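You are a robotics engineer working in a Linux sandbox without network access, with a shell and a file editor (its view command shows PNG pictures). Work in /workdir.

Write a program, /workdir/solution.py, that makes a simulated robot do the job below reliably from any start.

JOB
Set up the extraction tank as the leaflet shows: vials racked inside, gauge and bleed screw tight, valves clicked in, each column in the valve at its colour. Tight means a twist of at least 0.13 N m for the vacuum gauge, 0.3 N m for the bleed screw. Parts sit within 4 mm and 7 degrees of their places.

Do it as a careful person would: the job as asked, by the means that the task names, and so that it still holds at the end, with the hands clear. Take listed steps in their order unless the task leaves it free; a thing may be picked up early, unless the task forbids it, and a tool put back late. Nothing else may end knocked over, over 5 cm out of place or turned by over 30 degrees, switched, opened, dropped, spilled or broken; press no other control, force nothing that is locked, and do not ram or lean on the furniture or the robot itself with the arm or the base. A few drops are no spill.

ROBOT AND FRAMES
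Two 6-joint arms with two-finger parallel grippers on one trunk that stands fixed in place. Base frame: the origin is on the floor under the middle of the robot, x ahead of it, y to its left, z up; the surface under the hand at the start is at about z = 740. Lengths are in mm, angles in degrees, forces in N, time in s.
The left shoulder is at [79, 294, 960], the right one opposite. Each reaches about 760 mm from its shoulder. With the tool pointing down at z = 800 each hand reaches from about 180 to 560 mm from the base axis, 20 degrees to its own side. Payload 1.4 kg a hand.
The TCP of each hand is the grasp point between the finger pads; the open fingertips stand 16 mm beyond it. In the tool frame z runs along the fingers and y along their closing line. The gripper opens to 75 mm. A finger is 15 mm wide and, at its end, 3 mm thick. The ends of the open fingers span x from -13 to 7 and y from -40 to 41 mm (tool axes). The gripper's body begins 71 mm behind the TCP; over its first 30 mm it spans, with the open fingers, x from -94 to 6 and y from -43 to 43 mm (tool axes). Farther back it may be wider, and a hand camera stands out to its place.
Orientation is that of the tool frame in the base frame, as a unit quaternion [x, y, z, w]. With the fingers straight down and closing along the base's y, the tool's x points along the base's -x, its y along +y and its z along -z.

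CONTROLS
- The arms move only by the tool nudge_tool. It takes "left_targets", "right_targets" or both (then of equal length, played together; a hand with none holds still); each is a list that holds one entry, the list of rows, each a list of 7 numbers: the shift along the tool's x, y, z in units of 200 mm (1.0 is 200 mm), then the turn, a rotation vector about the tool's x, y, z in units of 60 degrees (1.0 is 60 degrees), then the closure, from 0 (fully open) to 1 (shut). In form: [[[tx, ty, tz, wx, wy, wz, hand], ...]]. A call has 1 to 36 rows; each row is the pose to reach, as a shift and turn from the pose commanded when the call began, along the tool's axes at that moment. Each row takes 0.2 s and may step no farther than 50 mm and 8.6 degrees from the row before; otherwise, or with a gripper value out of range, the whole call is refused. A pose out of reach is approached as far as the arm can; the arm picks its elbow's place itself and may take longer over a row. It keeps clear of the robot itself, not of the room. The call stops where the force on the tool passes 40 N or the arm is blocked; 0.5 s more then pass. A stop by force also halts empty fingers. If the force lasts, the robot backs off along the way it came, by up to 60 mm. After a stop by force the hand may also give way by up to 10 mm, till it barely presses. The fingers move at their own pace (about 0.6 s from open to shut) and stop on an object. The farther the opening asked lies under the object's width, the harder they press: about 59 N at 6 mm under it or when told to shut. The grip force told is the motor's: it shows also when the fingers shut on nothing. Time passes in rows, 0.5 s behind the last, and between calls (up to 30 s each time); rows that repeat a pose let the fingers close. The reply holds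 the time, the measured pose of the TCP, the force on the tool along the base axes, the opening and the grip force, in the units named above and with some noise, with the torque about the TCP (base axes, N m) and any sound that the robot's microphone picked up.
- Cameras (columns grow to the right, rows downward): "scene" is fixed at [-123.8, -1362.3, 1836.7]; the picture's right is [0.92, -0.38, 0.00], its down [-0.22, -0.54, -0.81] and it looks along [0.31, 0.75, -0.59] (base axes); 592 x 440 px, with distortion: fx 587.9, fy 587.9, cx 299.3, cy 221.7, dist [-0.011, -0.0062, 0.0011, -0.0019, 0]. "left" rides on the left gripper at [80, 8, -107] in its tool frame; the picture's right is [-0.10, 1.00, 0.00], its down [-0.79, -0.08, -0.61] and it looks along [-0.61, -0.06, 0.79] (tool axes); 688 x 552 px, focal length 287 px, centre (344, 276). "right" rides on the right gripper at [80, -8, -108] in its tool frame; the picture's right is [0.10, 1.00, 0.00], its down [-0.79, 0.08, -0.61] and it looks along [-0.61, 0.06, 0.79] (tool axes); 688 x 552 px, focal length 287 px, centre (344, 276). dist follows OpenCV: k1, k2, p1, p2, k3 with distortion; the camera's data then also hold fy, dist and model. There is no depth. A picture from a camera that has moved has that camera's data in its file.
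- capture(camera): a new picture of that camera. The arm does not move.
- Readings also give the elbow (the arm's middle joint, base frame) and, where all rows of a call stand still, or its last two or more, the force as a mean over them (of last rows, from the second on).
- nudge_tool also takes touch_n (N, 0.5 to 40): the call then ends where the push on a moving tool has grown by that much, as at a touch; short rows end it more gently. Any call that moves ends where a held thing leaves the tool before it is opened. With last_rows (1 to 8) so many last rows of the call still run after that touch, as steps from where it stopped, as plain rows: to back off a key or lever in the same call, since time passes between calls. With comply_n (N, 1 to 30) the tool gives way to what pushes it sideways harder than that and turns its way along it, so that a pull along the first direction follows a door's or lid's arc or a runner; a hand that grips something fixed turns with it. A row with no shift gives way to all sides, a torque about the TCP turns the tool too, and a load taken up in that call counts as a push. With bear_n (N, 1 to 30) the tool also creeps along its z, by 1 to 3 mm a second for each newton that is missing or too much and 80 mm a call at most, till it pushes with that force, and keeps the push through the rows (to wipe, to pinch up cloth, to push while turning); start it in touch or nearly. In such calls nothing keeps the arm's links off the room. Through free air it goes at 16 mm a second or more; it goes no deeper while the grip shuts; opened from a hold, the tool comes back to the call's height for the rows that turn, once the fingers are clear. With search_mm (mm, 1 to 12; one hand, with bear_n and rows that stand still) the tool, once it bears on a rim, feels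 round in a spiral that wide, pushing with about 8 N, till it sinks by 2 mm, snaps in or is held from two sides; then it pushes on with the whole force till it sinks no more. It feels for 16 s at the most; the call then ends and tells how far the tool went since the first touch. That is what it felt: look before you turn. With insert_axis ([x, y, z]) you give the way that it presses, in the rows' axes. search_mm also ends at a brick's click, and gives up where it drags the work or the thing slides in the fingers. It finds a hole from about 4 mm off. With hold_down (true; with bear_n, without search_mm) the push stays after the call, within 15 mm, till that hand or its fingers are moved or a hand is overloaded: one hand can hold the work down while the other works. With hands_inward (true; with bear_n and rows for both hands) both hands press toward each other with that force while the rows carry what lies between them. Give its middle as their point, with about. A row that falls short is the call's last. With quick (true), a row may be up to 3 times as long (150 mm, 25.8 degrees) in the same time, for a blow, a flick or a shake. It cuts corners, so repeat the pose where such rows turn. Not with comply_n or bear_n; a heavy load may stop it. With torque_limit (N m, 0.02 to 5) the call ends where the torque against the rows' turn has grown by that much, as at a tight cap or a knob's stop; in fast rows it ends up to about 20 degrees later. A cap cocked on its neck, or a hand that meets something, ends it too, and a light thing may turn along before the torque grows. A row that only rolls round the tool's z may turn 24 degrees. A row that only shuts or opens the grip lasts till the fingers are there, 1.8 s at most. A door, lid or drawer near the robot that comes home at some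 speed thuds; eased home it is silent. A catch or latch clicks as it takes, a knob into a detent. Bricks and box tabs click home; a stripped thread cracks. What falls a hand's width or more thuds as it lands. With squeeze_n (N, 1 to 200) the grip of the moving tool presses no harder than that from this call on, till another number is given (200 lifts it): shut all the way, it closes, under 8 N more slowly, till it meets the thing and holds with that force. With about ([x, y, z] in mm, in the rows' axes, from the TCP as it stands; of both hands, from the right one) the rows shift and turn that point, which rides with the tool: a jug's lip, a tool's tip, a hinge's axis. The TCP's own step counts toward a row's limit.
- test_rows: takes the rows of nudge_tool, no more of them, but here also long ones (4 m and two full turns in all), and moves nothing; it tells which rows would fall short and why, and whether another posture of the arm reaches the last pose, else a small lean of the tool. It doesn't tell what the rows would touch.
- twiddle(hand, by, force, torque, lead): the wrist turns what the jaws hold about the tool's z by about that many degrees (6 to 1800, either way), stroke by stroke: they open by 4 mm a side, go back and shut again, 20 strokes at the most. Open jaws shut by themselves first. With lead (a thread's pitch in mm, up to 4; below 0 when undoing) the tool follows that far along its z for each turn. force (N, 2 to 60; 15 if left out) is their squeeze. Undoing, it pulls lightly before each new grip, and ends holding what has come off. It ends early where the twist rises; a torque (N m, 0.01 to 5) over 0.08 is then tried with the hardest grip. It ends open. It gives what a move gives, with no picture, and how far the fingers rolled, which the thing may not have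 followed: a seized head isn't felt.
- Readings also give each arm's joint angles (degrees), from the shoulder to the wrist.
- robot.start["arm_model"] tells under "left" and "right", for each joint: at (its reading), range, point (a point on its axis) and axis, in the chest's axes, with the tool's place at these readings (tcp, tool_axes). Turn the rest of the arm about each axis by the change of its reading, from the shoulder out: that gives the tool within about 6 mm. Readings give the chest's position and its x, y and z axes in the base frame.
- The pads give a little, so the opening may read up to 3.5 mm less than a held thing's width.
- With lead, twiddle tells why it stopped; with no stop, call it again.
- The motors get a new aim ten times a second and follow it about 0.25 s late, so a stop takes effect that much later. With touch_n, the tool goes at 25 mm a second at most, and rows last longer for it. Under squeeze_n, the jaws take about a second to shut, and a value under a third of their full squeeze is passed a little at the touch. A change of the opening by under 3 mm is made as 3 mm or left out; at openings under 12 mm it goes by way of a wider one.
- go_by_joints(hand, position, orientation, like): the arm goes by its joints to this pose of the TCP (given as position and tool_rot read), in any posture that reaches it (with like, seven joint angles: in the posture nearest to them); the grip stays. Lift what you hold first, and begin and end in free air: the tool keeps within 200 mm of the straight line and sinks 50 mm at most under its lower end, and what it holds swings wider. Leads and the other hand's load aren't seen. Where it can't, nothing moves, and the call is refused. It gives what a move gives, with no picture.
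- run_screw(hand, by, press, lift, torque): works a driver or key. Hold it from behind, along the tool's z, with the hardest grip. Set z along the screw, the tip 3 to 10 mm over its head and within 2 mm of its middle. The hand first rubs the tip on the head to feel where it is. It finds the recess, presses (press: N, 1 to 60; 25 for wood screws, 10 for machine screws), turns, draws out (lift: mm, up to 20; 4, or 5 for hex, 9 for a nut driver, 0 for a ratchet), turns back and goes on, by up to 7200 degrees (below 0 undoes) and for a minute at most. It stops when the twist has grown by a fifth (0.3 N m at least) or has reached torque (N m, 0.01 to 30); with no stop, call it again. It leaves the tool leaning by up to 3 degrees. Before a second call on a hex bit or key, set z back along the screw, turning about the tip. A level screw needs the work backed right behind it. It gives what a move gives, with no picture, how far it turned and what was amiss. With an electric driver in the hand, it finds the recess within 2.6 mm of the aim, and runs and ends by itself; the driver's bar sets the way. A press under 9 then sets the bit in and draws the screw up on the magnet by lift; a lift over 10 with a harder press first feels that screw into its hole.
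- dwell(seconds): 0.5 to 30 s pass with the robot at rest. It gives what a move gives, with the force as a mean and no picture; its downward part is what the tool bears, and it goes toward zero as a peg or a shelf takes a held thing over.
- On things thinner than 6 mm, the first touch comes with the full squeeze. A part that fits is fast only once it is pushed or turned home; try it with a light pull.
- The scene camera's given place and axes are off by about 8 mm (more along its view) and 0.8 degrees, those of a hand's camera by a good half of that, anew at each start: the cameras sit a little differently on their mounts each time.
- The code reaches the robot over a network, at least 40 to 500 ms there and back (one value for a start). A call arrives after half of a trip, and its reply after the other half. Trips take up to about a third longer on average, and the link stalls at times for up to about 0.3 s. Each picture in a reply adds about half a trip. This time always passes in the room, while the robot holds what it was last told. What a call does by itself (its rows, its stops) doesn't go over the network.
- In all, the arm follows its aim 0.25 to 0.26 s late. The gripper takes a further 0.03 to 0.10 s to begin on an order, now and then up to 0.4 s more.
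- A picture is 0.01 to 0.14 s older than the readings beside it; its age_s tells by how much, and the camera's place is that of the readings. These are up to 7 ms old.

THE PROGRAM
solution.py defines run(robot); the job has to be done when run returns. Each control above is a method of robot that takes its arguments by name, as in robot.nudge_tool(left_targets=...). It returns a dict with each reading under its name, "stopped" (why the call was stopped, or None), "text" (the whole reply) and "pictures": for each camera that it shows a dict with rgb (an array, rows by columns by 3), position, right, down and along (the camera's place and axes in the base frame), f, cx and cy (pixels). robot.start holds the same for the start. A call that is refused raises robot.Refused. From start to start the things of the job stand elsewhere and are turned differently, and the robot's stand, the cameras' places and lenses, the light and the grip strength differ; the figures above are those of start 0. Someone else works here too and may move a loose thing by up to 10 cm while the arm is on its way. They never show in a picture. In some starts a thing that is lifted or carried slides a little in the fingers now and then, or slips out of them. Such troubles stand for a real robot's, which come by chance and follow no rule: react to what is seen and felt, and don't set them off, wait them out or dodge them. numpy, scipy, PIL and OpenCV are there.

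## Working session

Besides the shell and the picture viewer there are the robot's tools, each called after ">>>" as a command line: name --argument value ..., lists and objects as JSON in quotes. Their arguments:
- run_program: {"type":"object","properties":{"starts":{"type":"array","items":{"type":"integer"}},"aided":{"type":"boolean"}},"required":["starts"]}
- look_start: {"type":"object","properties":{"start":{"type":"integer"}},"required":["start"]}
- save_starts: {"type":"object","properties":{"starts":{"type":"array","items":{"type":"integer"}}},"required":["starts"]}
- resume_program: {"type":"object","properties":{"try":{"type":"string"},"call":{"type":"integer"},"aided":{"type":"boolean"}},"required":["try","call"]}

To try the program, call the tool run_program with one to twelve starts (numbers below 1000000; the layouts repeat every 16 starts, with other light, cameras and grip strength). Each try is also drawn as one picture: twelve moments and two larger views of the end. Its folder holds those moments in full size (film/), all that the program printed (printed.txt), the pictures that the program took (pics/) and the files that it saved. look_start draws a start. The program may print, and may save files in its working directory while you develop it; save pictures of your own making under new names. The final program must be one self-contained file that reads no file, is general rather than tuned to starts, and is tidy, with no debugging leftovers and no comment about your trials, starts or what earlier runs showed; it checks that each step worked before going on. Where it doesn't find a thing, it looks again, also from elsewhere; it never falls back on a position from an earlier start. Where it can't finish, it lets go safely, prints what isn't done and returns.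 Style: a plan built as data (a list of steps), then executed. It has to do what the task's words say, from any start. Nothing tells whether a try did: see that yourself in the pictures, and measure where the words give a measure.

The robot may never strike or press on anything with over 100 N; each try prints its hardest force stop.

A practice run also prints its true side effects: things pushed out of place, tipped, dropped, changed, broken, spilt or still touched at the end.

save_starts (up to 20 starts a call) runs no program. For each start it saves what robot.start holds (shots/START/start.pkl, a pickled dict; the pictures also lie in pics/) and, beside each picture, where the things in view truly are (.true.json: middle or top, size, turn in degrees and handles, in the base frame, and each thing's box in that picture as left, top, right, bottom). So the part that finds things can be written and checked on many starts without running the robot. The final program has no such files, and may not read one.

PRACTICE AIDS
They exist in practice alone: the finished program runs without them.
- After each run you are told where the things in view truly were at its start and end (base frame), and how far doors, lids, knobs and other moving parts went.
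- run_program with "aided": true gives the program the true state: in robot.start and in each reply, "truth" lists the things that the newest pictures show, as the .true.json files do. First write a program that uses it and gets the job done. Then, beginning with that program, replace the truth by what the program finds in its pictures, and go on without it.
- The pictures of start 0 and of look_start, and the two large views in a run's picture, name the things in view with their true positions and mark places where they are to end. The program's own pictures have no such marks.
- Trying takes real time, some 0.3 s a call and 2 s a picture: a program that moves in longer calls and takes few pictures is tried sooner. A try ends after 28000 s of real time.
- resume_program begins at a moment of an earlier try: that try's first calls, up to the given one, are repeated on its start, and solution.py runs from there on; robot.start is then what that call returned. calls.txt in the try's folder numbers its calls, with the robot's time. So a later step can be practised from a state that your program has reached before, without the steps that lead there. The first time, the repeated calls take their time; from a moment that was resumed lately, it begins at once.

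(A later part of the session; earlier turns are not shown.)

```bash
cd /workdir && cat src/d_search.py src/e_room.py
```

```text
# ---------------------------------------------------------------- finding things

def marks(tone, weight, x=(0,), y=(0,), z=(0,), beside=(0,)):
    """Points of a thing that show a tone (or, with a weight below zero, don't); beside is across the line of sight."""
    points = np.array([[a, b, c, d] for a in x for b in y for c in z for d in beside], float)
    return tone, weight, points


def both(*values):
    return [sign * value for value in values for sign in (-1, 1)]


def block_marks(tone, x, y, z):
    return [marks(tone, 1, both(x - 6, 0.62 * x, x / 5), both(y - 6), [z]),
            marks(tone, -0.6, both(x - 15, x / 3), both(y + 12), [z / 2]), marks(tone, -0.4, both(x + 12), both(6), [z / 2])]


MARKS = {
    "lid": [marks(colour, 0.2, [x - 5, x + 5], both(28), [12]) for x, colour in zip(SLOTS, COLOURS)],
    "rack": block_marks("teal", 121, 30, 3) + [marks("teal", 0.5, both(85, 51, 17), both(8), [52])],
    "tank": [marks("black", 0.6, both(135, 90, 30), both(45), [7]), marks("black", 0.4, both(126, 80, 30), both(35), [92]),
             marks("floor", 0.4, both(110, 60, 20), both(15), [13]), marks("black", -0.6, both(110, 60, 20), both(15), [13])],
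    "strip": block_marks("slate", 118, 16, 14) + [marks("black", 0.3, STORES, z=[14])],
    "tray": block_marks("slate", 118, 19, 24) + [marks("brown", 0.3, STORES, z=[30])],
    "vial": [marks("brown", 1, z=[30, 45, 58], beside=both(3)), marks("brown", -0.7, z=[30, 45, 58], beside=both(12)),
             marks("brown", -0.2, z=[82])],
    "gauge": [marks("white", 1, both(8), both(8), [33]), marks("black", 0.3, z=[20], beside=both(19)),
              marks("white", -0.7, z=[33], beside=both(23)), marks("black", -0.2, z=[20], beside=both(27))],
    "screw": [marks("brass", 1, z=[18, 26], beside=both(7)), marks("brass", -0.7, z=[18, 26], beside=both(18)),
              marks("brass", -0.4, z=[-18, 50])],
    "valve": [marks("black", 1, z=[15, 22, 28], beside=both(2.5)), marks("black", -0.8, z=[15, 22, 28], beside=both(11)),
              marks("black", -0.25, z=[42]), marks("black", -0.25, z=[3]), marks("white", 0.15, z=[4])],
    **{colour: [marks(colour, 1, z=[29, 38, 47], beside=both(3)), marks(colour, -0.6, z=[29, 47], beside=both(12)),
                marks(colour, -0.4, z=[12, 66]), marks("white", 0.3, z=[16, 62, 68])] for colour in COLOURS},
}
TILTS = {"vial": [0, 0, 90], "valve": [90, 90, 0, 180], **{colour: [0, 0, 90, 90, 55, 180] for colour in COLOURS}}
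HOLDERS = {"strip": (5, 14), "tray": (5, 24)}     # the heights of a hole's floor and of its mouth
HOLDER_OF = {"vial": "tray", "valve": "strip", **dict.fromkeys(COLOURS, "strip")}
SLOPPY = {"black": 0.14, "white": 0.05, "floor": 0.02}


def likeness(image, tone):
    """From 0 to 1: how much each pixel looks like a tone, in light or shade."""
    own = np.log(np.array(TONES[tone], np.float32) + 0.06)
    logs = np.log(image + np.float32(0.06)) - own
    light = logs.mean(-1)
    hue = ((logs - light[..., None]) ** 2).sum(-1) / (0.012 + 0.4 * norm(own - own.mean()) + SLOPPY.get(tone, 0)) ** 2
    darker, lighter = {"black": (1.5, 0.22), "white": (0.17, 1.0), "slate": (0.5, 0.25), "floor": (0.2, 0.3)}.get(tone, (0.7, 0.4))
    return np.exp(-0.5 * (hue + (light / np.where(light < 0, darker, lighter)) ** 2))


def enlarged(coarse):
    return cv2.resize(coarse, None, fx=COARSE, fy=COARSE, interpolation=cv2.INTER_NEAREST)


class Search:
    """Looks for things in several pictures by scoring a great many poses."""

    def __init__(self, belief, views):
        self.belief, self.views = belief, views
        self.eyes = [view.eye() for view in views]
        self.random = np.random.default_rng(0)
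        self.maps = {}
        self.covers = [belief.rendering(view) for view in views]

    def map(self, k, tone):
        """Likeness to a tone; not a number where a known thing accounts for that tone."""
        if (k, tone) not in self.maps:
            depth, colour, _ = self.covers[k]
            known = cv2.dilate((np.isfinite(depth) & (likeness(colour, tone) > 0.3)).astype(np.uint8), np.ones((2, 2)))
            like = likeness(self.views[k].image, tone).astype(np.float16)
            like[enlarged(known) > 0] = np.nan
            self.maps[k, tone] = like
        return self.maps[k, tone]

    def holes(self, kind):
        """Where a thing of a kind could stand in a holder."""
        holders = [thing for thing in self.belief.known() if thing.kind == HOLDER_OF.get(kind)]
        return np.array([apply(holder.pose(), [x, 0, 0])[:2] for holder in holders for x in STORES]).reshape(-1, 2)

    def frames(self, kind, poses):
        """Places, axes and hidden heights for rows of x and y of the middle, heading and tilt."""
        shape, levels = SHAPES[kind], np.zeros((len(poses), 2))
        for hole in self.holes(kind):
            levels[(np.linalg.norm(poses[:, :2] - hole, axis=1) < 5) & (poses[:, 3] == 0)] = HOLDERS[HOLDER_OF[kind]]
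        R = Rotation.from_euler("ZY", poses[:, 2:], degrees=True).as_matrix()
        lowest = (R[:, 2] @ shape.extremes.T).min(1)
        return np.c_[poses[:, :2] - (R @ shape.centre)[:, :2], BENCH + levels[:, 0] - lowest], R, levels[:, 1]

    def score(self, kind, poses):
        places, R, _ = self.frames(kind, poses)
        total, count = np.zeros(len(poses)), np.zeros(len(poses))
        local = np.vstack([points for _, _, points in MARKS[kind]])
        centres = (places[:, None] + local[:, :3] @ R.transpose(0, 2, 1)).astype(np.float32)
        for k, (view, eye) in enumerate(zip(self.views, self.eyes)):
            beside = unit(np.cross(R[:, :, 2], places - eye[:3, 3])).astype(np.float32)
            pixels, ahead = view.project(eye.astype(np.float32), centres + local[:, 3:].astype(np.float32) * beside[:, None])
            u, v = np.clip(pixels + 0.5, 0, view.size - 1).astype(int).transpose(2, 0, 1)
            shown = view.inside(pixels) & (ahead[..., 2] > 40) & (self.covers[k][0][v // COARSE, u // COARSE] > ahead[..., 2] - 6)
            first, worth, seen = 0, 0, 0
            for tone, weight, points in MARKS[kind]:
                part = slice(first, first + len(points))
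                first = part.stop
                like = self.map(k, tone)[v[:, part], u[:, part]].astype(np.float32)
                valid = shown[:, part] & ~np.isnan(like)
                worth = worth + weight * np.where(valid, like - 0.25 * (weight > 0), 0).mean(1)
                seen = seen + (weight > 0) * weight * valid.mean(1)
            total += np.maximum(worth, -0.1)
            count += seen
        return total / (count + 0.8)

    def seeds(self, kind, count, zone):
        """Random poses that each bring one of the thing's marks onto a pixel of its tone."""
        poses = []
        for k, (view, eye) in enumerate(zip(self.views, self.eyes)):
            tone, _, points = MARKS[kind][k % 5 if kind == "lid" else 0]
            v, u = np.nonzero((self.map(k, tone) > 0.45) & (enlarged(self.covers[k][0]) > 130))
            if len(u):
                pick = self.random.integers(len(u), size=4 * count // len(self.views))
                rays = view.rays(eye, np.c_[u[pick], v[pick]])
                tries = np.c_[np.zeros((len(pick), 2)), self.random.uniform(-180, 180, len(pick)),
                              self.random.choice(TILTS.get(kind, [0]), len(pick))]
                tries[::2, 2] = 90 * np.round(tries[::2, 2] / 90) + wrap(tries[::2, 2], 90) / 4
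                places, R, _ = self.frames(kind, tries)
                mark = places + np.einsum("nij,nj->ni", R, points[self.random.integers(len(points), size=len(pick)), :3])
                reach = (mark[:, 2] - eye[2, 3]) / np.minimum(rays[:, 2], -1e-3)
                tries[:, :2] = eye[:2, 3] + reach[:, None] * rays[:, :2] - mark[:, :2]
                poses.append(tries[zone(tries[:, :2]) & (reach < 650)])
        poses = np.vstack(poses + [np.zeros((0, 4))])
        crowd = np.unique(poses[:, :2] // 12, axis=0, return_inverse=True, return_counts=True)
        return poses[np.argsort(self.random.random(len(poses)) * crowd[2][crowd[1].ravel()] ** 0.7)[:count]]

    def varied(self, kind, poses, mm):
        """Poses near the given ones; when the scatter is wide, some small things get another way to rest."""
        shape, count = SHAPES[kind], len(poses)
        poses, noise = poses.copy(), self.random.normal(size=(count, 5)) * mm
        if mm > 3 and shape.radius < 60:
            poses[::2, 2:] = np.c_[self.random.uniform(-180, 180, count), self.random.choice(TILTS.get(kind, [0]), count)][::2]
        along = np.radians(poses[:, 2])
        poses[:, :2] += noise[:, :2] + 2 * (shape.radius > 60) * noise[:, 4:] * np.c_[np.cos(along), np.sin(along)]
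        poses[:, 2] += noise[:, 2] * 60 / shape.radius
        poses[:, 3] += noise[:, 3] * 30 / shape.radius * (poses[:, 3] % 180 > 0)
        return poses

    def candidates(self, kind, wanted, zone):
        """The best poses at places apart from each other."""
        shape = SHAPES[kind]
        poses = self.seeds(kind, 3000 + 250 * wanted, zone)
        if not len(poses):
            return []
        scores = self.score(kind, poses)
        for mm in (6, 5, 4, 3, 2, 1.4, 1):
            order = np.argsort(-scores)
            poses, scores = poses[order], scores[order]
            free, groups = np.ones(len(poses), bool), []
            while free.any() and len(groups) < (3 if mm > 4 else 1) * wanted:
                offsets = poses[:, :2] - poses[free.argmax(), :2]
                if shape.radius > 60:
                    offsets = offsets @ spin(poses[free.argmax(), 2])[:2, :2] * [0.12, 0.6]
                near = free & (np.linalg.norm(offsets, axis=1) < 13 + 0.2 * shape.radius * (shape.radius < 60))
                near &= (poses[:, 3] == 0) == (poses[free.argmax(), 3] == 0)
                groups.append(np.resize(np.flatnonzero(near)[:6], 60 if mm > 4 else 150))
                free &= ~near
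            tries = self.varied(kind, poses[np.concatenate(groups)], mm)
            poses, scores = np.vstack([poses, tries]), np.r_[scores, self.score(kind, tries)]
        holes = self.holes(kind)
        poses = np.vstack([poses[[group[0] for group in groups]], np.c_[holes, np.zeros_like(holes)][zone(holes)]])
        return [(score, frame(place, R), hidden) for score, place, R, hidden in zip(self.score(kind, poses), *self.frames(kind, poses))
                if score > 0.03]

    def verify(self, kind, T, hidden):
        """Fits the edges in the nearest pictures; gives the thing and the share of its edges that are there."""
        thing = Thing(kind, None)
        thing.local, thing.sunk_to = T, BENCH + hidden + 1
        lengthwise = np.r_[T[:3, 0] * 8 * (kind in HOLDERS), 0, 0, 0]
        doubt, fits = resting_doubt(thing, 3) + np.outer(lengthwise, lengthwise), []
        middle = apply(T, thing.shape.centre)
        for k in np.argsort([norm(eye[:3, 3] - middle) for eye in self.eyes]):
            view = self.views[k]
            self.belief.advance(view.readings)
            fit = Fit(view, thing, thing.local, doubt + self.belief.slack(view.hand, middle), self.belief.scene())
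            if fit.amount > 5:
                fits.append(fit)
                if fit.support > 0.5:
                    gain = doubt @ np.linalg.inv(doubt + self.belief.slack(view.hand, middle) + 1e-9 * np.eye(6))
                    thing.local = twisted(thing.local, gain @ fit.moved, apply(thing.local, thing.shape.centre))
                    doubt = doubt - gain @ (doubt - np.linalg.inv(np.linalg.inv(fit.doubt) + fit.weight) @ gain.T)
                    doubt = (doubt + doubt.T) / 2
            if len(fits) == 4:
                break
        return thing, sum(fit.amount * fit.support for fit in fits) / (sum(fit.amount for fit in fits) + 6)

    def find(self, wanted, zone, spare, least):
        """For counts of kinds, the best things that don't overlap."""
        rated = []
        for kind, count in wanted.items():
            for score, T, hidden in self.candidates(kind, 2 * count + spare, zone):
                ends = [T, T @ frame([0, 0, 77.5], np.diag([1.0, -1, -1]))] if kind in COLOURS and abs(T[2, 2]) < 0.5 else [T]
                thing, support = max((self.verify(kind, end, hidden) for end in ends), key=lambda pair: pair[1])
                cloud = apply(thing.local, thing.shape.cloud)
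                cloud = cloud[cloud[:, 2] > thing.sunk_to]
                overlap = max([2] + [-other.shape.distance(apply(inverse(other.pose()), cloud)).min() for other in self.belief.known()])
                support += 0.08 * (hidden > 0) - 0.05 * (0.25 < abs(T[2, 2]) < 0.98) - 0.03 * (overlap - 2)
                if support > least - 0.12 * (thing.shape.radius > 60):
                    rated.append((support + 0.5 * score, thing))
        found = []
        for _, thing in sorted(rated, key=lambda pair: -pair[0]):
            apart = all(other.shape.distance(apply(inverse(other.pose()), thing.middle()[None]))[0] > 1
                        for other in found + self.belief.known() if other.kind not in ("tank", "rack"))
            if apart and sum(other.kind == thing.kind for other in found) < wanted[thing.kind]:
                found.append(thing)
        return found


def resting_doubt(thing, mm, share=1.0):
    """How unsure the pose is of a thing that rests on the bench or in a strip; share scales all but its place."""
    if abs(thing.pose()[2, 2]) < 0.98:
        return spread([mm, mm, 1.5 * share], [5 * share, 5 * share, 60 * mm / thing.shape.radius])
    if thing.sunk_to > BENCH + 5:
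        return spread([mm, mm, 0.5 * share], [1.5 * share, 1.5 * share, 1])
    return spread([mm, mm, 0.3 * share], [0.15 * share, 0.15 * share, 40 * mm / thing.shape.radius])

# ---------------------------------------------------------------- keeping clear

AMPLE = 20.0                                      # more clearance than this is of no interest
LIFT = np.radians([0, -6, 0, 3, 0, 0])            # a change of posture that raises the hand
ROAM = np.radians([9, 6, 12, 14, 12, 18])         # how far a detour strays at each bend


class Room:
    """What one hand, and what it carries, has to keep clear of."""

    def __init__(self, belief, hand, without=(), alone=False):
        self.hand, self.area = hand, belief.area
        self.floor = min([BENCH] + [apply(thing.pose(), thing.shape.extremes)[:, 2].min() for thing in without])
        solids = [(thing.shape, thing.pose()) for thing in belief.known() if thing not in without and thing.root() is not hand]
        self.solids = [(shape, inverse(T), apply(T, shape.centre)) for shape, T in solids + [(TRUNK, np.eye(4))]]
        other = belief.other(hand)
        T, joints, _ = other.state()
        links = [spaced(a, b, 40) for a, b in zip(joints[1:4], joints[2:5])]
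        self.balls = np.vstack(links + [apply(T, [[-44, 0, -150], [-50, -25, -80], [-50, 25, -80], [0, 0, -25], [50, 0, -115]])])
        if alone:
            self.balls = self.balls[:0]

    def distance(self, points, margins=0.0):
        """The least distance of some points from the surroundings, less their margins."""
        margins = np.broadcast_to(margins, len(points))
        height = points[:, 2] - self.floor
        least = min(AMPLE, (height - margins).min() + 2)
        if self.area is None:
            least = min(least, height.min() - 120)
        else:
            # Whatever stands around the job's own parts is taken to rise steeply.
            beyond = np.maximum(points[:, :2] - self.area[1], [[-np.inf, self.area[0, 1]]] - points[:, :2]).max(1) - 20
            least = min(least, (np.maximum((height - 2.4 * beyond) / 2.6, height - 240) - margins)[beyond > 0].min(initial=AMPLE))
        low, high = points.min(0), points.max(0)
        for shape, into, middle in self.solids:
            if norm(middle - np.clip(middle, low, high)) < shape.radius + AMPLE:
                local = apply(into, points)
                near = (np.abs(local - shape.centre) < shape.half + max(least, 0) + margins.max()).all(1)
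                if near.any():
                    least = min(least, (shape.distance(local[near]) - margins[near]).min())
        for ball in self.balls[np.linalg.norm(self.balls - np.clip(self.balls, low, high), axis=1) < 65 + AMPLE]:
            least = min(least, np.linalg.norm(points - ball, axis=1).min() - 65)
        return least

    def clearance(self, T, opening):
        """Of the hand at a frame; the farther from the fingertips, the more room is asked for."""
        cloud = gripper(round(opening), self.hand.side).cloud
        return self.distance(apply(T, cloud), 0.045 * (np.linalg.norm(cloud, axis=1) + 10))

    def arm_room(self, q, opening):
        """Of the forearm and the wrist at a posture, and of the hand from the robot's body."""
        T, joints, _ = self.hand.forward(q)
        wrist = apply(T, self.hand.chain.wrist)
        links = np.vstack([spaced(joints[2], joints[3], 30), spaced(joints[3], wrist, 20), wrist])
        return min(self.distance(links, 46.0), self.hand.trunk_room(q, opening) - 11)

    def passage(self, q, opening):
        """Of the hand, its forearm and its load at a posture."""
        T = self.hand.forward(q)[0]
        least = min(self.clearance(T, opening), self.arm_room(q, opening))
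        held = self.hand.held
        return least if held is None else min(least, self.distance(apply(T @ held.local, held.shape.cloud)))

    def course(self, postures, mm=14.0):
        """Postures a short way apart along straight joint moves."""
        out = []
        for a, b in zip(postures, postures[1:]):
            way, degrees = gap(self.hand.chain.forward(a)[0], self.hand.chain.forward(b)[0])
            count = int(max(way, 2.2 * degrees, 3 * np.degrees(np.abs(b - a).max())) / mm) + 1
            out += [a + (b - a) * (k + 1) / count for k in range(count)]
        return out

    def route(self, start, goal, opening, least_lift=0):
        """Postures to pass on a clear way between two others: with the arm raised as far as is needed, or else by a detour."""
        hand, random = self.hand, np.random.default_rng(least_lift)
        ends = [(hand.chain.forward(q)[0][:3, 3], self.passage(q, opening)) for q in (start, goal)]

        def is_clear(postures, wanted):
            course = self.course(postures)
            return all(hand.leeway(q) > 0 for q in postures if q is not start and q is not goal) and all(
                self.passage(q, opening) > min(wanted, *(least - 1.5 + wanted / 100 * norm(hand.chain.forward(q)[0][:3, 3] - p)
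                                                         for p, least in ends))
                for q in (course[k] for k in random.permutation(len(course))))

        for lifts in sorted(product(range(least_lift, 5), repeat=2), key=sum):
            vias = [q + lift * LIFT for q, lift in zip((start, goal), lifts) if lift]
            if is_clear([start, *vias, goal], 15):
                return [*vias, goal]
        trees = [[start]], [[goal]]
        for k in range(1500):
            wanted, tree, facing = max(15 - k / 50, 4), trees[k % 2], trees[1 - k % 2]
            branch = tree[random.integers(len(tree)) if k % 4 < 2 else 0]
            q = branch[-1] + random.uniform(0.1, 1.2) * (random.uniform(0, 4) * LIFT + random.normal(size=6) * ROAM)
            if is_clear([branch[-1], q], wanted):
                tree.append(branch + [q])
                nearest = min(facing, key=lambda other: norm(other[-1] - q) + 0.2 * len(other))
                if is_clear([q, nearest[-1]], wanted):
                    return (tree[-1] + nearest[::-1])[::1 - 2 * (k % 2)][1:]
        raise Trouble("there is no clear way for the %s hand" % hand.name)


# ---------------------------------------------------------------- moving the hands

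class Arms:
    """Moves the hands by what is believed of them."""

    def __init__(self, body, belief):
        self.body, self.belief = body, belief

    def sync(self):
        self.belief.advance(self.body.readings())

    def follow(self, hand, path, wrenches=None, **options):
        done = self.body.follow({hand.name: path}, wrenches and {hand.name: wrenches}, **options)
        self.sync()
        return done

    def open(self, hand, mm, **options):
        hand.drive.closure = float(np.clip(1 - mm / FULL_OPENING, 0, 1))
        self.body.send({hand.name: [hand.drive.aim] * 3}, **options)
        self.sync()

    def check_hold(self, hand):
        if hand.held is not None and not hand.holds():
            raise Trouble("the %s has slipped out" % hand.held.name)

    def travel(self, hand, goal, opening=None):
        """Goes to a posture by a clear way; by a higher one if it is stopped."""
        if opening is not None:
            hand.drive.closure = 1 - opening / FULL_OPENING
        for least_lift in range(3):
            room = Room(self.belief, hand)
            course = np.array([hand.q] + room.course([hand.q] + room.route(hand.q, goal, max(hand.opening, opening or 0), least_lift)))
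            count = int(0.55 * len(course)) + 2
            along = (1 - np.cos(np.linspace(0, np.pi, count + 1)[1:])) / 2 * (len(course) - 1)
            done = self.follow(hand, list(np.array([np.interp(along, np.arange(len(course)), joint) for joint in course.T]).T))
            self.check_hold(hand)
            if done:
                return
        raise Trouble("the %s arm was stopped on its way" % hand.name)

    def rise(self, hand, mm):
        """Lifts a hand straight up, as far as it gets."""
        start = hand.pose()
        path = [hand.solve(shifted(start, z * UP)) for z in np.linspace(0, mm, int(abs(mm) / 9) + 2)[1:]]
        path = [q for q in path if q is not None]
        if path:
            self.follow(hand, path)

    def relax(self, hand):
        self.follow(hand, [hand.q] * 2, slop=0)

    def rest_posture(self, hand):
        return hand.solve(tool([270, 440 * hand.side, 1000], 30 * hand.side, 10))

    def park(self, hand):
        if np.abs(hand.q - self.rest_posture(hand)).max() > 0.15:
            self.travel(hand, self.rest_posture(hand))

    def straight(self, hand, goal, mm=12.0, start=None):
        """Postures along a straight line to a frame."""
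        start = hand.pose() if start is None else start
        way, degrees = gap(start, goal)
        count = int(max(way, 2.5 * degrees) / mm) + 1
        path = [hand.solve(blend(start, goal, (k + 1) / count)) for k in range(count)]
        if path[-1] is None:
            raise Trouble("the %s hand can't reach that far" % hand.name)
        return [q for q in path if q is not None]
```

```bash
cd /workdir && cat src/f_eyes.py src/g_grips.py
```

```text
# ---------------------------------------------------------------- looking

PARTS = {"lid": 1, "rack": 1, "tank": 1, "strip": 2, "tray": 1, "vial": 5, "gauge": 1, "screw": 1, "valve": 5,
         **dict.fromkeys(COLOURS, 1)}
SIGHT = np.array([-0.34, 0.0, 0.94])              # a line of sight that passes under the fingers, in the tool frame

# Looks for the left hand, mirrored for the right: where to (the later ones from the lid), yaw, pitch and height of the hand.
FIRST_LOOKS = [((450, 50), -22, 8, 230), ((350, 60), -55, 0, 230), ((520, 40), -20, 25, 230), ((430, -60), -45, 10, 230),
               ((430, 200), 0, 10, 230)]
ROUND_LOOKS = [((-60, 265), 0, 10, 165), ((105, 255), -15, 20, 160), ((20, 160), -60, 20, 165), ((-60, 290), 35, 15, 170),
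               ((20, 70), -5, 30, 180)]
EXTRA_LOOKS = [((150, 170), -10, 30, 160), ((-150, 170), -70, 5, 160), ((0, 230), -100, 10, 160), ((60, 340), 20, 25, 180),
               ((-110, 330), 70, 10, 170), ((-130, 0), -30, 5, 160), ((130, 0), -35, 35, 170)]


class Eyes:
    """Takes pictures and keeps the belief in step with them."""

    def __init__(self, body, belief, arms):
        self.body, self.belief, self.arms = body, belief, arms
        self.parts = {kind: [belief.add(kind) for _ in range(count)] for kind, count in PARTS.items()}

    def snap(self, hand):
        picture = self.body.robot.capture(camera=hand.name)["pictures"][hand.name]
        return View(self.belief, hand, picture, self.body.readings())

    def vantage(self, hand, target, yaw, pitch, height):
        """A posture from which a point is well in view, as near to the asked one as the arm gets."""
        R = tool((0, 0, 0), yaw, pitch)[:3, :3]
        place, sight = target - R @ hand.camera.local[:3, 3], R @ SIGHT
        place += sight * (BENCH + height - place[2]) / sight[2]
        easy = hand.chain.points[0] + 300 * unit((target - hand.chain.points[0]) * [1, 1, 0])
        easy = np.array([max(easy[0], 300), easy[1], 950])
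        room = Room(self.belief, hand)
        for share in np.linspace(0, 1, 25):
            q = hand.solve(frame(place + share * (easy - place), R))
            if q is not None and hand.leeway(q) > 3 and room.passage(q, FULL_OPENING) > 15:
                return q
        return None

    def views_of(self, hand, looks, origin=(0, 0, 0)):
        """Pictures from a list of looks that is given for the left hand."""
        for (x, y), yaw, pitch, height in looks:
            self.arms.park(self.belief.other(hand))
            q = self.vantage(hand, np.array([origin[0] + x, origin[1] + hand.side * y, max(origin[2], BENCH + 10)]), hand.side * yaw, pitch, height)
            if q is not None:
                self.arms.travel(hand, q, None if hand.held else FULL_OPENING)
                yield self.snap(hand)

    def absorb(self, view, doubt=None, moving=True):
        """Fits all known things that a picture shows; gives the share of each one's edges that is there."""
        belief, camera, shares = self.belief, view.hand.camera, {}
        belief.advance(view.readings)
        for thing in sorted(belief.known(), key=lambda thing: -thing.shape.radius):
            big = thing.shape.radius > 60
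            if norm(apply(thing.pose(), thing.shape.centre) - camera.pose()[:3, 3]) > (600 if big else 420):
                continue
            wide = belief.doubt(thing, camera) + spread(1.5, 0.4 if big else 2) if doubt is None else doubt
            fit = Fit(view, thing, thing.pose(), wide, belief.scene(thing))
            if thing is view.hand.held and (fit.support < 0.65 or belief.surprise(fit) > 20):
                belief.loosen(thing, grip_doubt(5, 12), view.hand.pose()[:3, 3])
                fit = max(fit, Fit(view, thing, thing.pose(), wide + belief.doubt(thing, camera), belief.scene(thing)),
                          key=lambda fit: fit.support)
            if fit.amount > (25 if big else 8):
                shares[thing] = fit.support
                if fit.support > 0.55:
                    jolted = belief.surprise(fit) > 30
                    if moving and thing.parent is None:
                        belief.loosen(thing, resting_doubt(thing, 2 if jolted else 0.1, 0.3), thing.middle())
                    elif moving and jolted and fit.support > 0.65:
                        belief.loosen(thing, seated_doubt(thing, 1.5), thing.middle())
                    if belief.surprise(fit) < 40:
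                        belief.update(fit)
        return shares

    def look(self, hand):
        if hand.held:
            self.belief.loosen(hand.held, grip_doubt(0.6, 1.2), hand.pose()[:3, 3])
        return self.absorb(self.snap(hand))

    def circle(self, hand, place):
        """Pictures of a place from three sides, each with the shares of the things that it shows."""
        bearing = hand.side * heading(place - hand.chain.points[0])
        looks = [((0, 0), bearing + yaw, pitch, place[2] - BENCH + 140) for yaw, pitch in ((0, 10), (-55, 15), (55, 15))]
        return [(view, self.absorb(view)) for view in self.views_of(hand, looks, place)]

    def shows(self, thing, sights):
        """Whether some pictures bear out where a thing is believed to be."""
        shares = sorted(shares[thing] for _, shares in sights if thing in shares)
        return bool(shares) and np.mean(shares[-2:]) > 0.55

    def relocate(self, thing, hand):
        """Looks for a thing that doesn't seem to be where it was: first close by, then all over the bench."""
        belief, last = self.belief, thing.middle()
        sights = self.circle(hand, last)
        views = [view for view, _ in sights]
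        if not thing.lost and not self.shows(thing, sights) and thing.parent is not None:
            if self.shows(thing.root(), sights) or self.shows(thing.parent, sights):
                belief.loosen(thing, seated_doubt(thing, 4), last)
            else:
                self.relocate(thing.root(), hand)
                views = [view for view, _ in self.circle(hand, thing.middle())]
            sights = [(view, self.absorb(view)) for view in views]
        if thing.lost or not self.shows(thing, sights):
            thing.local, thing.parent, thing.lost = thing.pose(), None, True
            if self.find([thing], views, around([last[:2]] * 2, 130)):
                self.comb(thing, hand)
            else:
                self.settle(views)
        self.arms.sync()

    def comb(self, thing, hand):
        """Looks for a lost thing all over the bench."""
        belief, views = self.belief, []
        origin = self.parts["tank"][0].middle() * [0, 1, 0] + [belief.area[:, 0].mean(), 0, 0]
        for looks, seer in product((ROUND_LOOKS, EXTRA_LOOKS), (hand, belief.other(hand))):
            for view in self.views_of(seer, looks, origin):
                self.absorb(view)
                views = views[-9:] + [view]
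            if not self.find([thing], views, around(belief.area, 100)):
                return self.settle(views)
        self.arms.sync()
        raise Trouble("the %s is nowhere to be seen" % thing.name)

    def settle(self, views):
        """Refines what has just been found in some pictures."""
        for view in views:
            self.absorb(view, moving=False)
        self.arms.sync()
        low, high = self.extent()
        self.belief.area = np.array([np.minimum(self.belief.area[0], low), np.maximum(self.belief.area[1], high)])

    def find(self, things, views, zone):
        """Looks in some pictures for things that are lost; gives those that stay so."""
        for spare, least in ((2, 0.62), (22, 0.5)):
            kinds = [thing.kind for thing in things]
            for seen in Search(self.belief, views).find({kind: kinds.count(kind) for kind in kinds}, zone, spare, least) if kinds else ():
                thing = min((thing for thing in things if thing.kind == seen.kind),
                            key=lambda thing: 0 if thing.local is None else norm(thing.middle() - seen.middle()))
                self.belief.put(thing, seen.local, resting_doubt(seen, 4))
                thing.sunk_to = seen.sunk_to
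                things = [thing for thing in things if thing.lost]
        return things

    def register(self, hand):
        """Finds the lid with one hand's camera, and from it the gross errors of that arm."""
        belief, lid = self.belief, self.parts["lid"][0]
        for view in self.views_of(hand, FIRST_LOOKS):
            self.fit_fingers(view)
            known, lid.lost = not lid.lost, True
            found = Search(belief, [view]).candidates("lid", 2, within_reach)
            lid.lost = not known
            belief.advance(view.readings)
            for score, T, _ in found[:1]:
                along = np.r_[unit(T[:3, 3] - view.eye()[:3, 3]), 0, 0, 0]
                fit = Fit(view, lid, T, spread(3, 3.5) + 15 ** 2 * np.outer(along, along), belief.scene(lid))
                if score > 0.26 and fit.support > 0.55:
                    if not known:
                        belief.put(lid, T, spread([30, 30, 0.3], [0.15, 0.15, 10]))
                    belief.update(fit)
                    return view
        raise Trouble("the lid is nowhere to be seen")

    def fit_fingers(self, view):
        hand = view.hand
        self.belief.advance(view.readings)
        fit = FingerFit(view, hand, hand.pose(), self.belief.doubt(hand, hand.camera), [])
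        if fit.support > 0.7:
            self.belief.update(fit)

    def replay(self, views):
        """Estimates everything anew from the same pictures, now that more is known to be in them."""
        belief = self.belief
        belief.forget_arms()
        for thing in belief.known():
            belief.put(thing, thing.local, resting_doubt(thing, 8))
        for hand in belief.hands.values():
            for view in [view for view in views if view.hand is hand][:2]:
                self.fit_fingers(view)
        for view in views:
            self.absorb(view, spread(2.5, 1), moving=False)

    def survey(self):
        """Finds all parts, and the errors of the arms."""
        belief, lid, views = self.belief, self.parts["lid"][0], []
        hands = sorted(belief.hands.values(), key=lambda hand: hand.side)
        for looks in (ROUND_LOOKS, EXTRA_LOOKS):
            for hand in hands:
                if looks is ROUND_LOOKS:
                    views.append(self.register(hand))
                for view in self.views_of(hand, looks, lid.middle()):
                    views.append(view)
                    self.absorb(view, moving=False)
            for big in (True, False):
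                zone = around(self.extent(), [150, 230]) if looks is ROUND_LOOKS and not big else within_reach
                self.find([thing for thing in belief.things if thing.lost and (thing.shape.radius > 60) == big], views, zone)
                self.replay(views)
            if not any(thing.lost for thing in belief.things):
                break
        belief.area = self.extent()
        self.arms.sync()

    def extent(self):
        corners = np.vstack([apply(thing.pose(), thing.shape.extremes)[:, :2] for thing in self.belief.known()])
        return np.array([corners.min(0), corners.max(0)])


def grip_doubt(mm, degrees):
    """A held thing slides between the pads and turns about their closing line."""
    return spread([mm, 0.05 * mm, mm], [0.12 * degrees, degrees, 0.12 * degrees])


def seated_doubt(thing, mm):
    return spread(mm, 70 * mm / (thing.shape.radius + 15))


def around(box, margin):
    """A zone to search in."""
    return lambda places: within_reach(places) & ((places > box[0] - margin) & (places < box[1] + margin)).all(1)

# ---------------------------------------------------------------- choosing grips

Grip = namedtuple("Grip", "frame width cost")     # the tool's frame within the thing's
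Stance = namedtuple("Stance", "cost frame opening")
# A place within a host (None: the bench). It is entered from depth mm above; a thing less than slack mm over it is in.
# pushes are the forces to bring it home with, one after the other.
Seat = namedtuple("Seat", "host frame depth slack pushes", defaults=(4.0, (5,)))

TIPS, PADS = (1, 0, 11.5), (-1, 0, 7)             # points between the fingers that a thing's axis may pass through
ROUND_GRIPS = {"vial": [59, 45], "valve": [25.5], "gauge": [25], "screw": [20.5], **dict.fromkeys(COLOURS, [60, 45, 32])}
LONG_GRIPS = {"rack": (48, 28.0, PADS), "lid": (20.5, 30.2, TIPS)}


@lru_cache(maxsize=None)
def grips(kind):
    """The ways to hold a kind of thing."""
    shape, found = SHAPES[kind], []
    if kind in LONG_GRIPS:
        height, width, pinch = LONG_GRIPS[kind]
        return [Grip(tool([x, 0, height], yaw, pitch) @ frame(np.negative(pinch)), width, abs(x) / 12 + abs(pitch) / 25)
                for x in (-34, -17, 0, 17, 34) for yaw in (0, 180) for pitch in (-15, 0, 12, 24)]
    for rank, height in enumerate(ROUND_GRIPS[kind]):
        width = 2 * max(radius for _, _, radius, low, high in shape.rods if low <= height <= high)
        for pitch in (-135, -120, -105, -90, -75, -60, -45, -30, -15, 0, 15, 30, 45, 55, 65, 75, 82, 90, 105, 120, 135):
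            for pinch in (PADS, TIPS):
                T = tool([0, 0, height], 0, pitch) @ frame(np.negative(pinch))
                snag = -gripper(round(width), 1).distance(apply(inverse(T), shape.cloud)).min()
                if snag < 2.6:
                    found.append(Grip(T, width, abs(pitch - 15) / 40 + (pinch is TIPS) + 0.3 * rank + 2.5 * (snag > 1)))
    if kind == "valve":                           # end to end, for one that lies where no finger fits beside it
        lying = frame(shape.centre, turn([0, -np.pi / 2, 0]))
        found += [Grip(lying @ tool([0, 0, 0], yaw, pitch) @ frame(np.negative(TIPS)), 2 * shape.half[2], 3 + abs(pitch) / 40)
                  for yaw in (-90, 90) for pitch in (-30, -15, 0, 15, 30, 45)]
    return found


def alike(thing, T):
    """Frames in which a thing would look the same as in a given one."""
    if thing.kind in LONG_GRIPS:
        return [T]
    axis, height = T[:3, 2], ROUND_GRIPS[thing.kind][0]
    if abs(axis[2]) > 0.985:
        R = np.diag([1.0, np.sign(axis[2]), np.sign(axis[2])])
        return [frame(T[:3, 3] + height * (axis - R[:, 2]), spin(angle) @ R) for angle in range(0, 360, 15)]
    level = unit(cross(UP, axis))
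    R = np.c_[cross(level, axis), level, axis]
    return [frame(T[:3, 3], R @ spin(angle)) for angle in (0, 180, 15, -15, 165, 195)]


# Ways to straddle a thing: cost, room at each finger, a shift across and along it, a turn and a lean.
STRADDLES = [(0, 7, 0, 0, 0, 0), (1.2, 4.5, 0, 0, 0, 0), (2.2, 2.5, 0, 0, 0, 0)]
SKEW_STRADDLES = sorted(STRADDLES + [(2.4 + 0.5 * abs(across) + 0.2 * abs(along) + 0.05 * abs(degrees), 4, across, along, degrees, 0)
                                     for across in (0, -2, 2, -4.5, 4.5, -7, 7) for along in (0, -4, 4) for degrees in (0, -20, 20)])
LEANING_STRADDLES = STRADDLES + [(2.4 + 0.3 * abs(lean), 6, 0, 0, 0, lean) for lean in (-7, 7, -12, 12, -17, 17)]


class Stances:
    """Rates how a hand can come straight down onto a thing that has one of some frames."""

    def __init__(self, room, thing, frames, rise, skew=False, tight=0.0):
        self.room, self.hand, self.frames, self.rise = room, room.hand, frames, rise
        self.tight = tight                        # the least clearance that will do
        self.widest = 2 * thing.shape.rods[:, 2].max() if thing.kind in ROUND_GRIPS else 0
        self.straddles = STRADDLES
        if skew and (thing.kind in LONG_GRIPS or abs(frames[0][2, 2]) < 0.3):
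            self.straddles = LEANING_STRADDLES if thing.kind in LONG_GRIPS else SKEW_STRADDLES
        self.reached, self.rated = {}, {}

    def reachable(self, grip, near=None):
        """The tool frames in reach for a grip, each with what its posture costs."""
        if id(grip) not in self.reached:
            options = []
            for T in (T @ grip.frame for T in self.frames):
                low = self.hand.solve(T, False) if T[2, 2] < 0.1 else None
                high = None if low is None else self.hand.solve(shifted(T, self.rise * UP), False)
                leeway = 0 if high is None else min(self.hand.leeway(low), self.hand.leeway(high))
                if leeway > 1:
                    cost = max(0, 14 - leeway) / 5 + 6 * abs(T[2, 1]) + 0.25 * abs(low[5]) + 0.6 * abs(low[4] - np.pi / 2)
                    options.append((cost + (0 if near is None else 2 * np.abs(high - near).max()), T))
            self.reached[id(grip)] = sorted(options, key=lambda option: option[0])
        return self.reached[id(grip)]

    def bound(self, grip):
        return self.reachable(grip)[0][0] if self.reachable(grip) else np.inf

    def best(self, grip, near=None):
        if id(grip) not in self.rated:
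            best = Stance(np.inf, None, None)
            for (cost, T), (extra, slack, across, along, degrees, lean) in product(self.reachable(grip, near), self.straddles):
                if cost + extra < best.cost:
                    opening, least = max(grip.width, self.widest - 1) + 2 * slack, 5.0
                    ahead = cross(UP, T[:3, 1])
                    S = twisted(T, np.r_[across * T[:3, 1] + along * ahead, np.radians(degrees * UP + lean * ahead)], apply(T, TIPS))
                    for z in (0, 10, 22, 36, self.rise):
                        if least > self.tight and z <= self.rise and cost + extra + 0.6 * (5 - least) < best.cost:
                            least = min(least, self.room.clearance(shifted(S, z * UP), opening))
                    if least > self.tight and cost + extra + 0.6 * (5 - least) < best.cost:
                        q = self.hand.solve(S)
                        if q is not None and self.room.elbow_room(q) > 2 * self.tight:
                            best = Stance(cost + extra + 0.6 * (5 - least), S, opening)
            self.rated[id(grip)] = best
        return self.rated[id(grip)]


def cheapest(options, limit):
    """Of some (grip, stances at one end, stances at the other, surcharge), the one that costs least, with its cost."""
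    best = limit, None
    bounds = [grip.cost + start.bound(grip) + end.bound(grip) + extra for grip, start, end, extra in options]
    for k in np.argsort(bounds):
        grip, *ends, _ = options[k]
        cost = bounds[k]
        for end in ends:
            if cost < best[0]:
                cost += end.best(grip).cost - end.bound(grip)
        if cost < best[0]:
            best = cost, options[k]
    return best


def seat_frame(seat):
    return seat.frame if seat.host is None else seat.host.pose() @ seat.frame


class Planner:
    """Chooses the hand and the grip for a transfer, and a stop on the way where one grip won't do."""

    def __init__(self, belief, thing, without=()):
        self.belief, self.thing = belief, thing
        self.rooms = [Room(belief, hand, [thing, *without], alone=True) for hand in belief.hands.values()]
        self.source = self.stances(thing.pose(), lift_of(thing), True)

    def stances(self, T, rise, skew=False):
        return [Stances(room, self.thing, alike(self.thing, T), rise, skew) for room in self.rooms]

    def at(self, seat):
        return self.stances(seat_frame(seat), seat.depth + HOVER)

    def transfer(self, start, end, limit=np.inf):
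        failed = self.thing.failed
        return cheapest([(grip, a, b, 3 * failed.count((a.hand.name, id(grip)))) for a, b in zip(start, end)
                         for grip in grips(self.thing.kind)], limit)

    def stops(self, keep_off):
        """Places to put the thing down: open spots of the bench, and empty holes."""
        belief, thing = self.belief, self.thing
        others = [other for other in belief.known() if other is not thing and other.root() not in belief.hands.values()]
        (left, low), (right, high) = belief.area
        spots = np.array([[x, y, BENCH + 7] for x in np.arange(left + 22, right - 20, 12) for y in np.arange(low + 15, high - 10, 12)])
        free = np.min([other.shape.distance(apply(inverse(other.pose()), spots)) for other in others], 0)
        reach = np.min([np.abs(np.linalg.norm(spots[:, :2] - hand.chain.points[0, :2], axis=1) - 330) for hand in belief.hands.values()], 0)
        way = np.linalg.norm(spots - thing.middle(), axis=1)
        merit = np.where((free > 26) & ~keep_off(spots[:, :2]), np.minimum(free, 70) - 0.15 * reach - 0.05 * way, -np.inf)
        poses = [(0, 0)] if thing.kind in ("gauge", "screw") else [(yaw, 90) for yaw in range(0, 360, 45)]
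        seats = []
        for _ in range(8):
            if np.isfinite(merit.max()):
                spot = spots[merit.argmax()]
                merit[np.linalg.norm(spots - spot, axis=1) < 110] = -np.inf
                for pose in poses:
                    R = Rotation.from_euler("ZY", pose, degrees=True).as_matrix()
                    place = np.r_[(spot - R @ thing.shape.centre)[:2], BENCH - (thing.shape.extremes @ R[2]).min()]
                    seats.append((2.0 * (thing.kind == "vial") + norm(place - thing.middle()) / 150, Seat(None, frame(place, R), 10)))
        for holder in (other for other in others if other.kind == HOLDER_OF.get(thing.kind)):
            floor, mouth = HOLDERS[holder.kind]
            for x in STORES:
                top = apply(holder.pose(), [[x, 0, mouth + 10]])
                if all(other.shape.distance(apply(inverse(other.pose()), top))[0] > 12 for other in others + [thing] if other is not holder):
                    seats.append((2.0, Seat(holder, frame([x, 0, floor]), mouth - floor)))
        return sorted(seats, key=lambda pair: pair[0])

    def plan(self, seat, keep_off, aside=False):
        """The hand, the grip and the seat of the next transfer; with aside, one to a stop."""
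        goal = self.at(seat)
        best, choice = (np.inf, None) if aside else self.transfer(self.source, goal)
        first = seat
        if best > 14:
            best -= 4
            for extra, stop in self.stops(keep_off):
                between = self.at(stop)
                cost, leg = self.transfer(self.source, between, best - extra)
                if leg:
                    onward, second = self.transfer(between, goal, best - extra - cost)
                    onward = onward if second else 30 if aside else np.inf
                    if extra + cost + onward < best:
                        best, choice, first = extra + cost + onward, leg, stop
        if choice is None:
            raise Trouble("no hand can bring the %s to its place" % self.thing.name)
        self.cost = best
        return choice[1].hand, choice[0], first


HOVER = 14.0                                      # how far over its seat's mouth a thing is held for a last look


def lift_of(thing):
    return max(0.0, thing.sunk_to - thing.pose()[2, 3]) + 28
```

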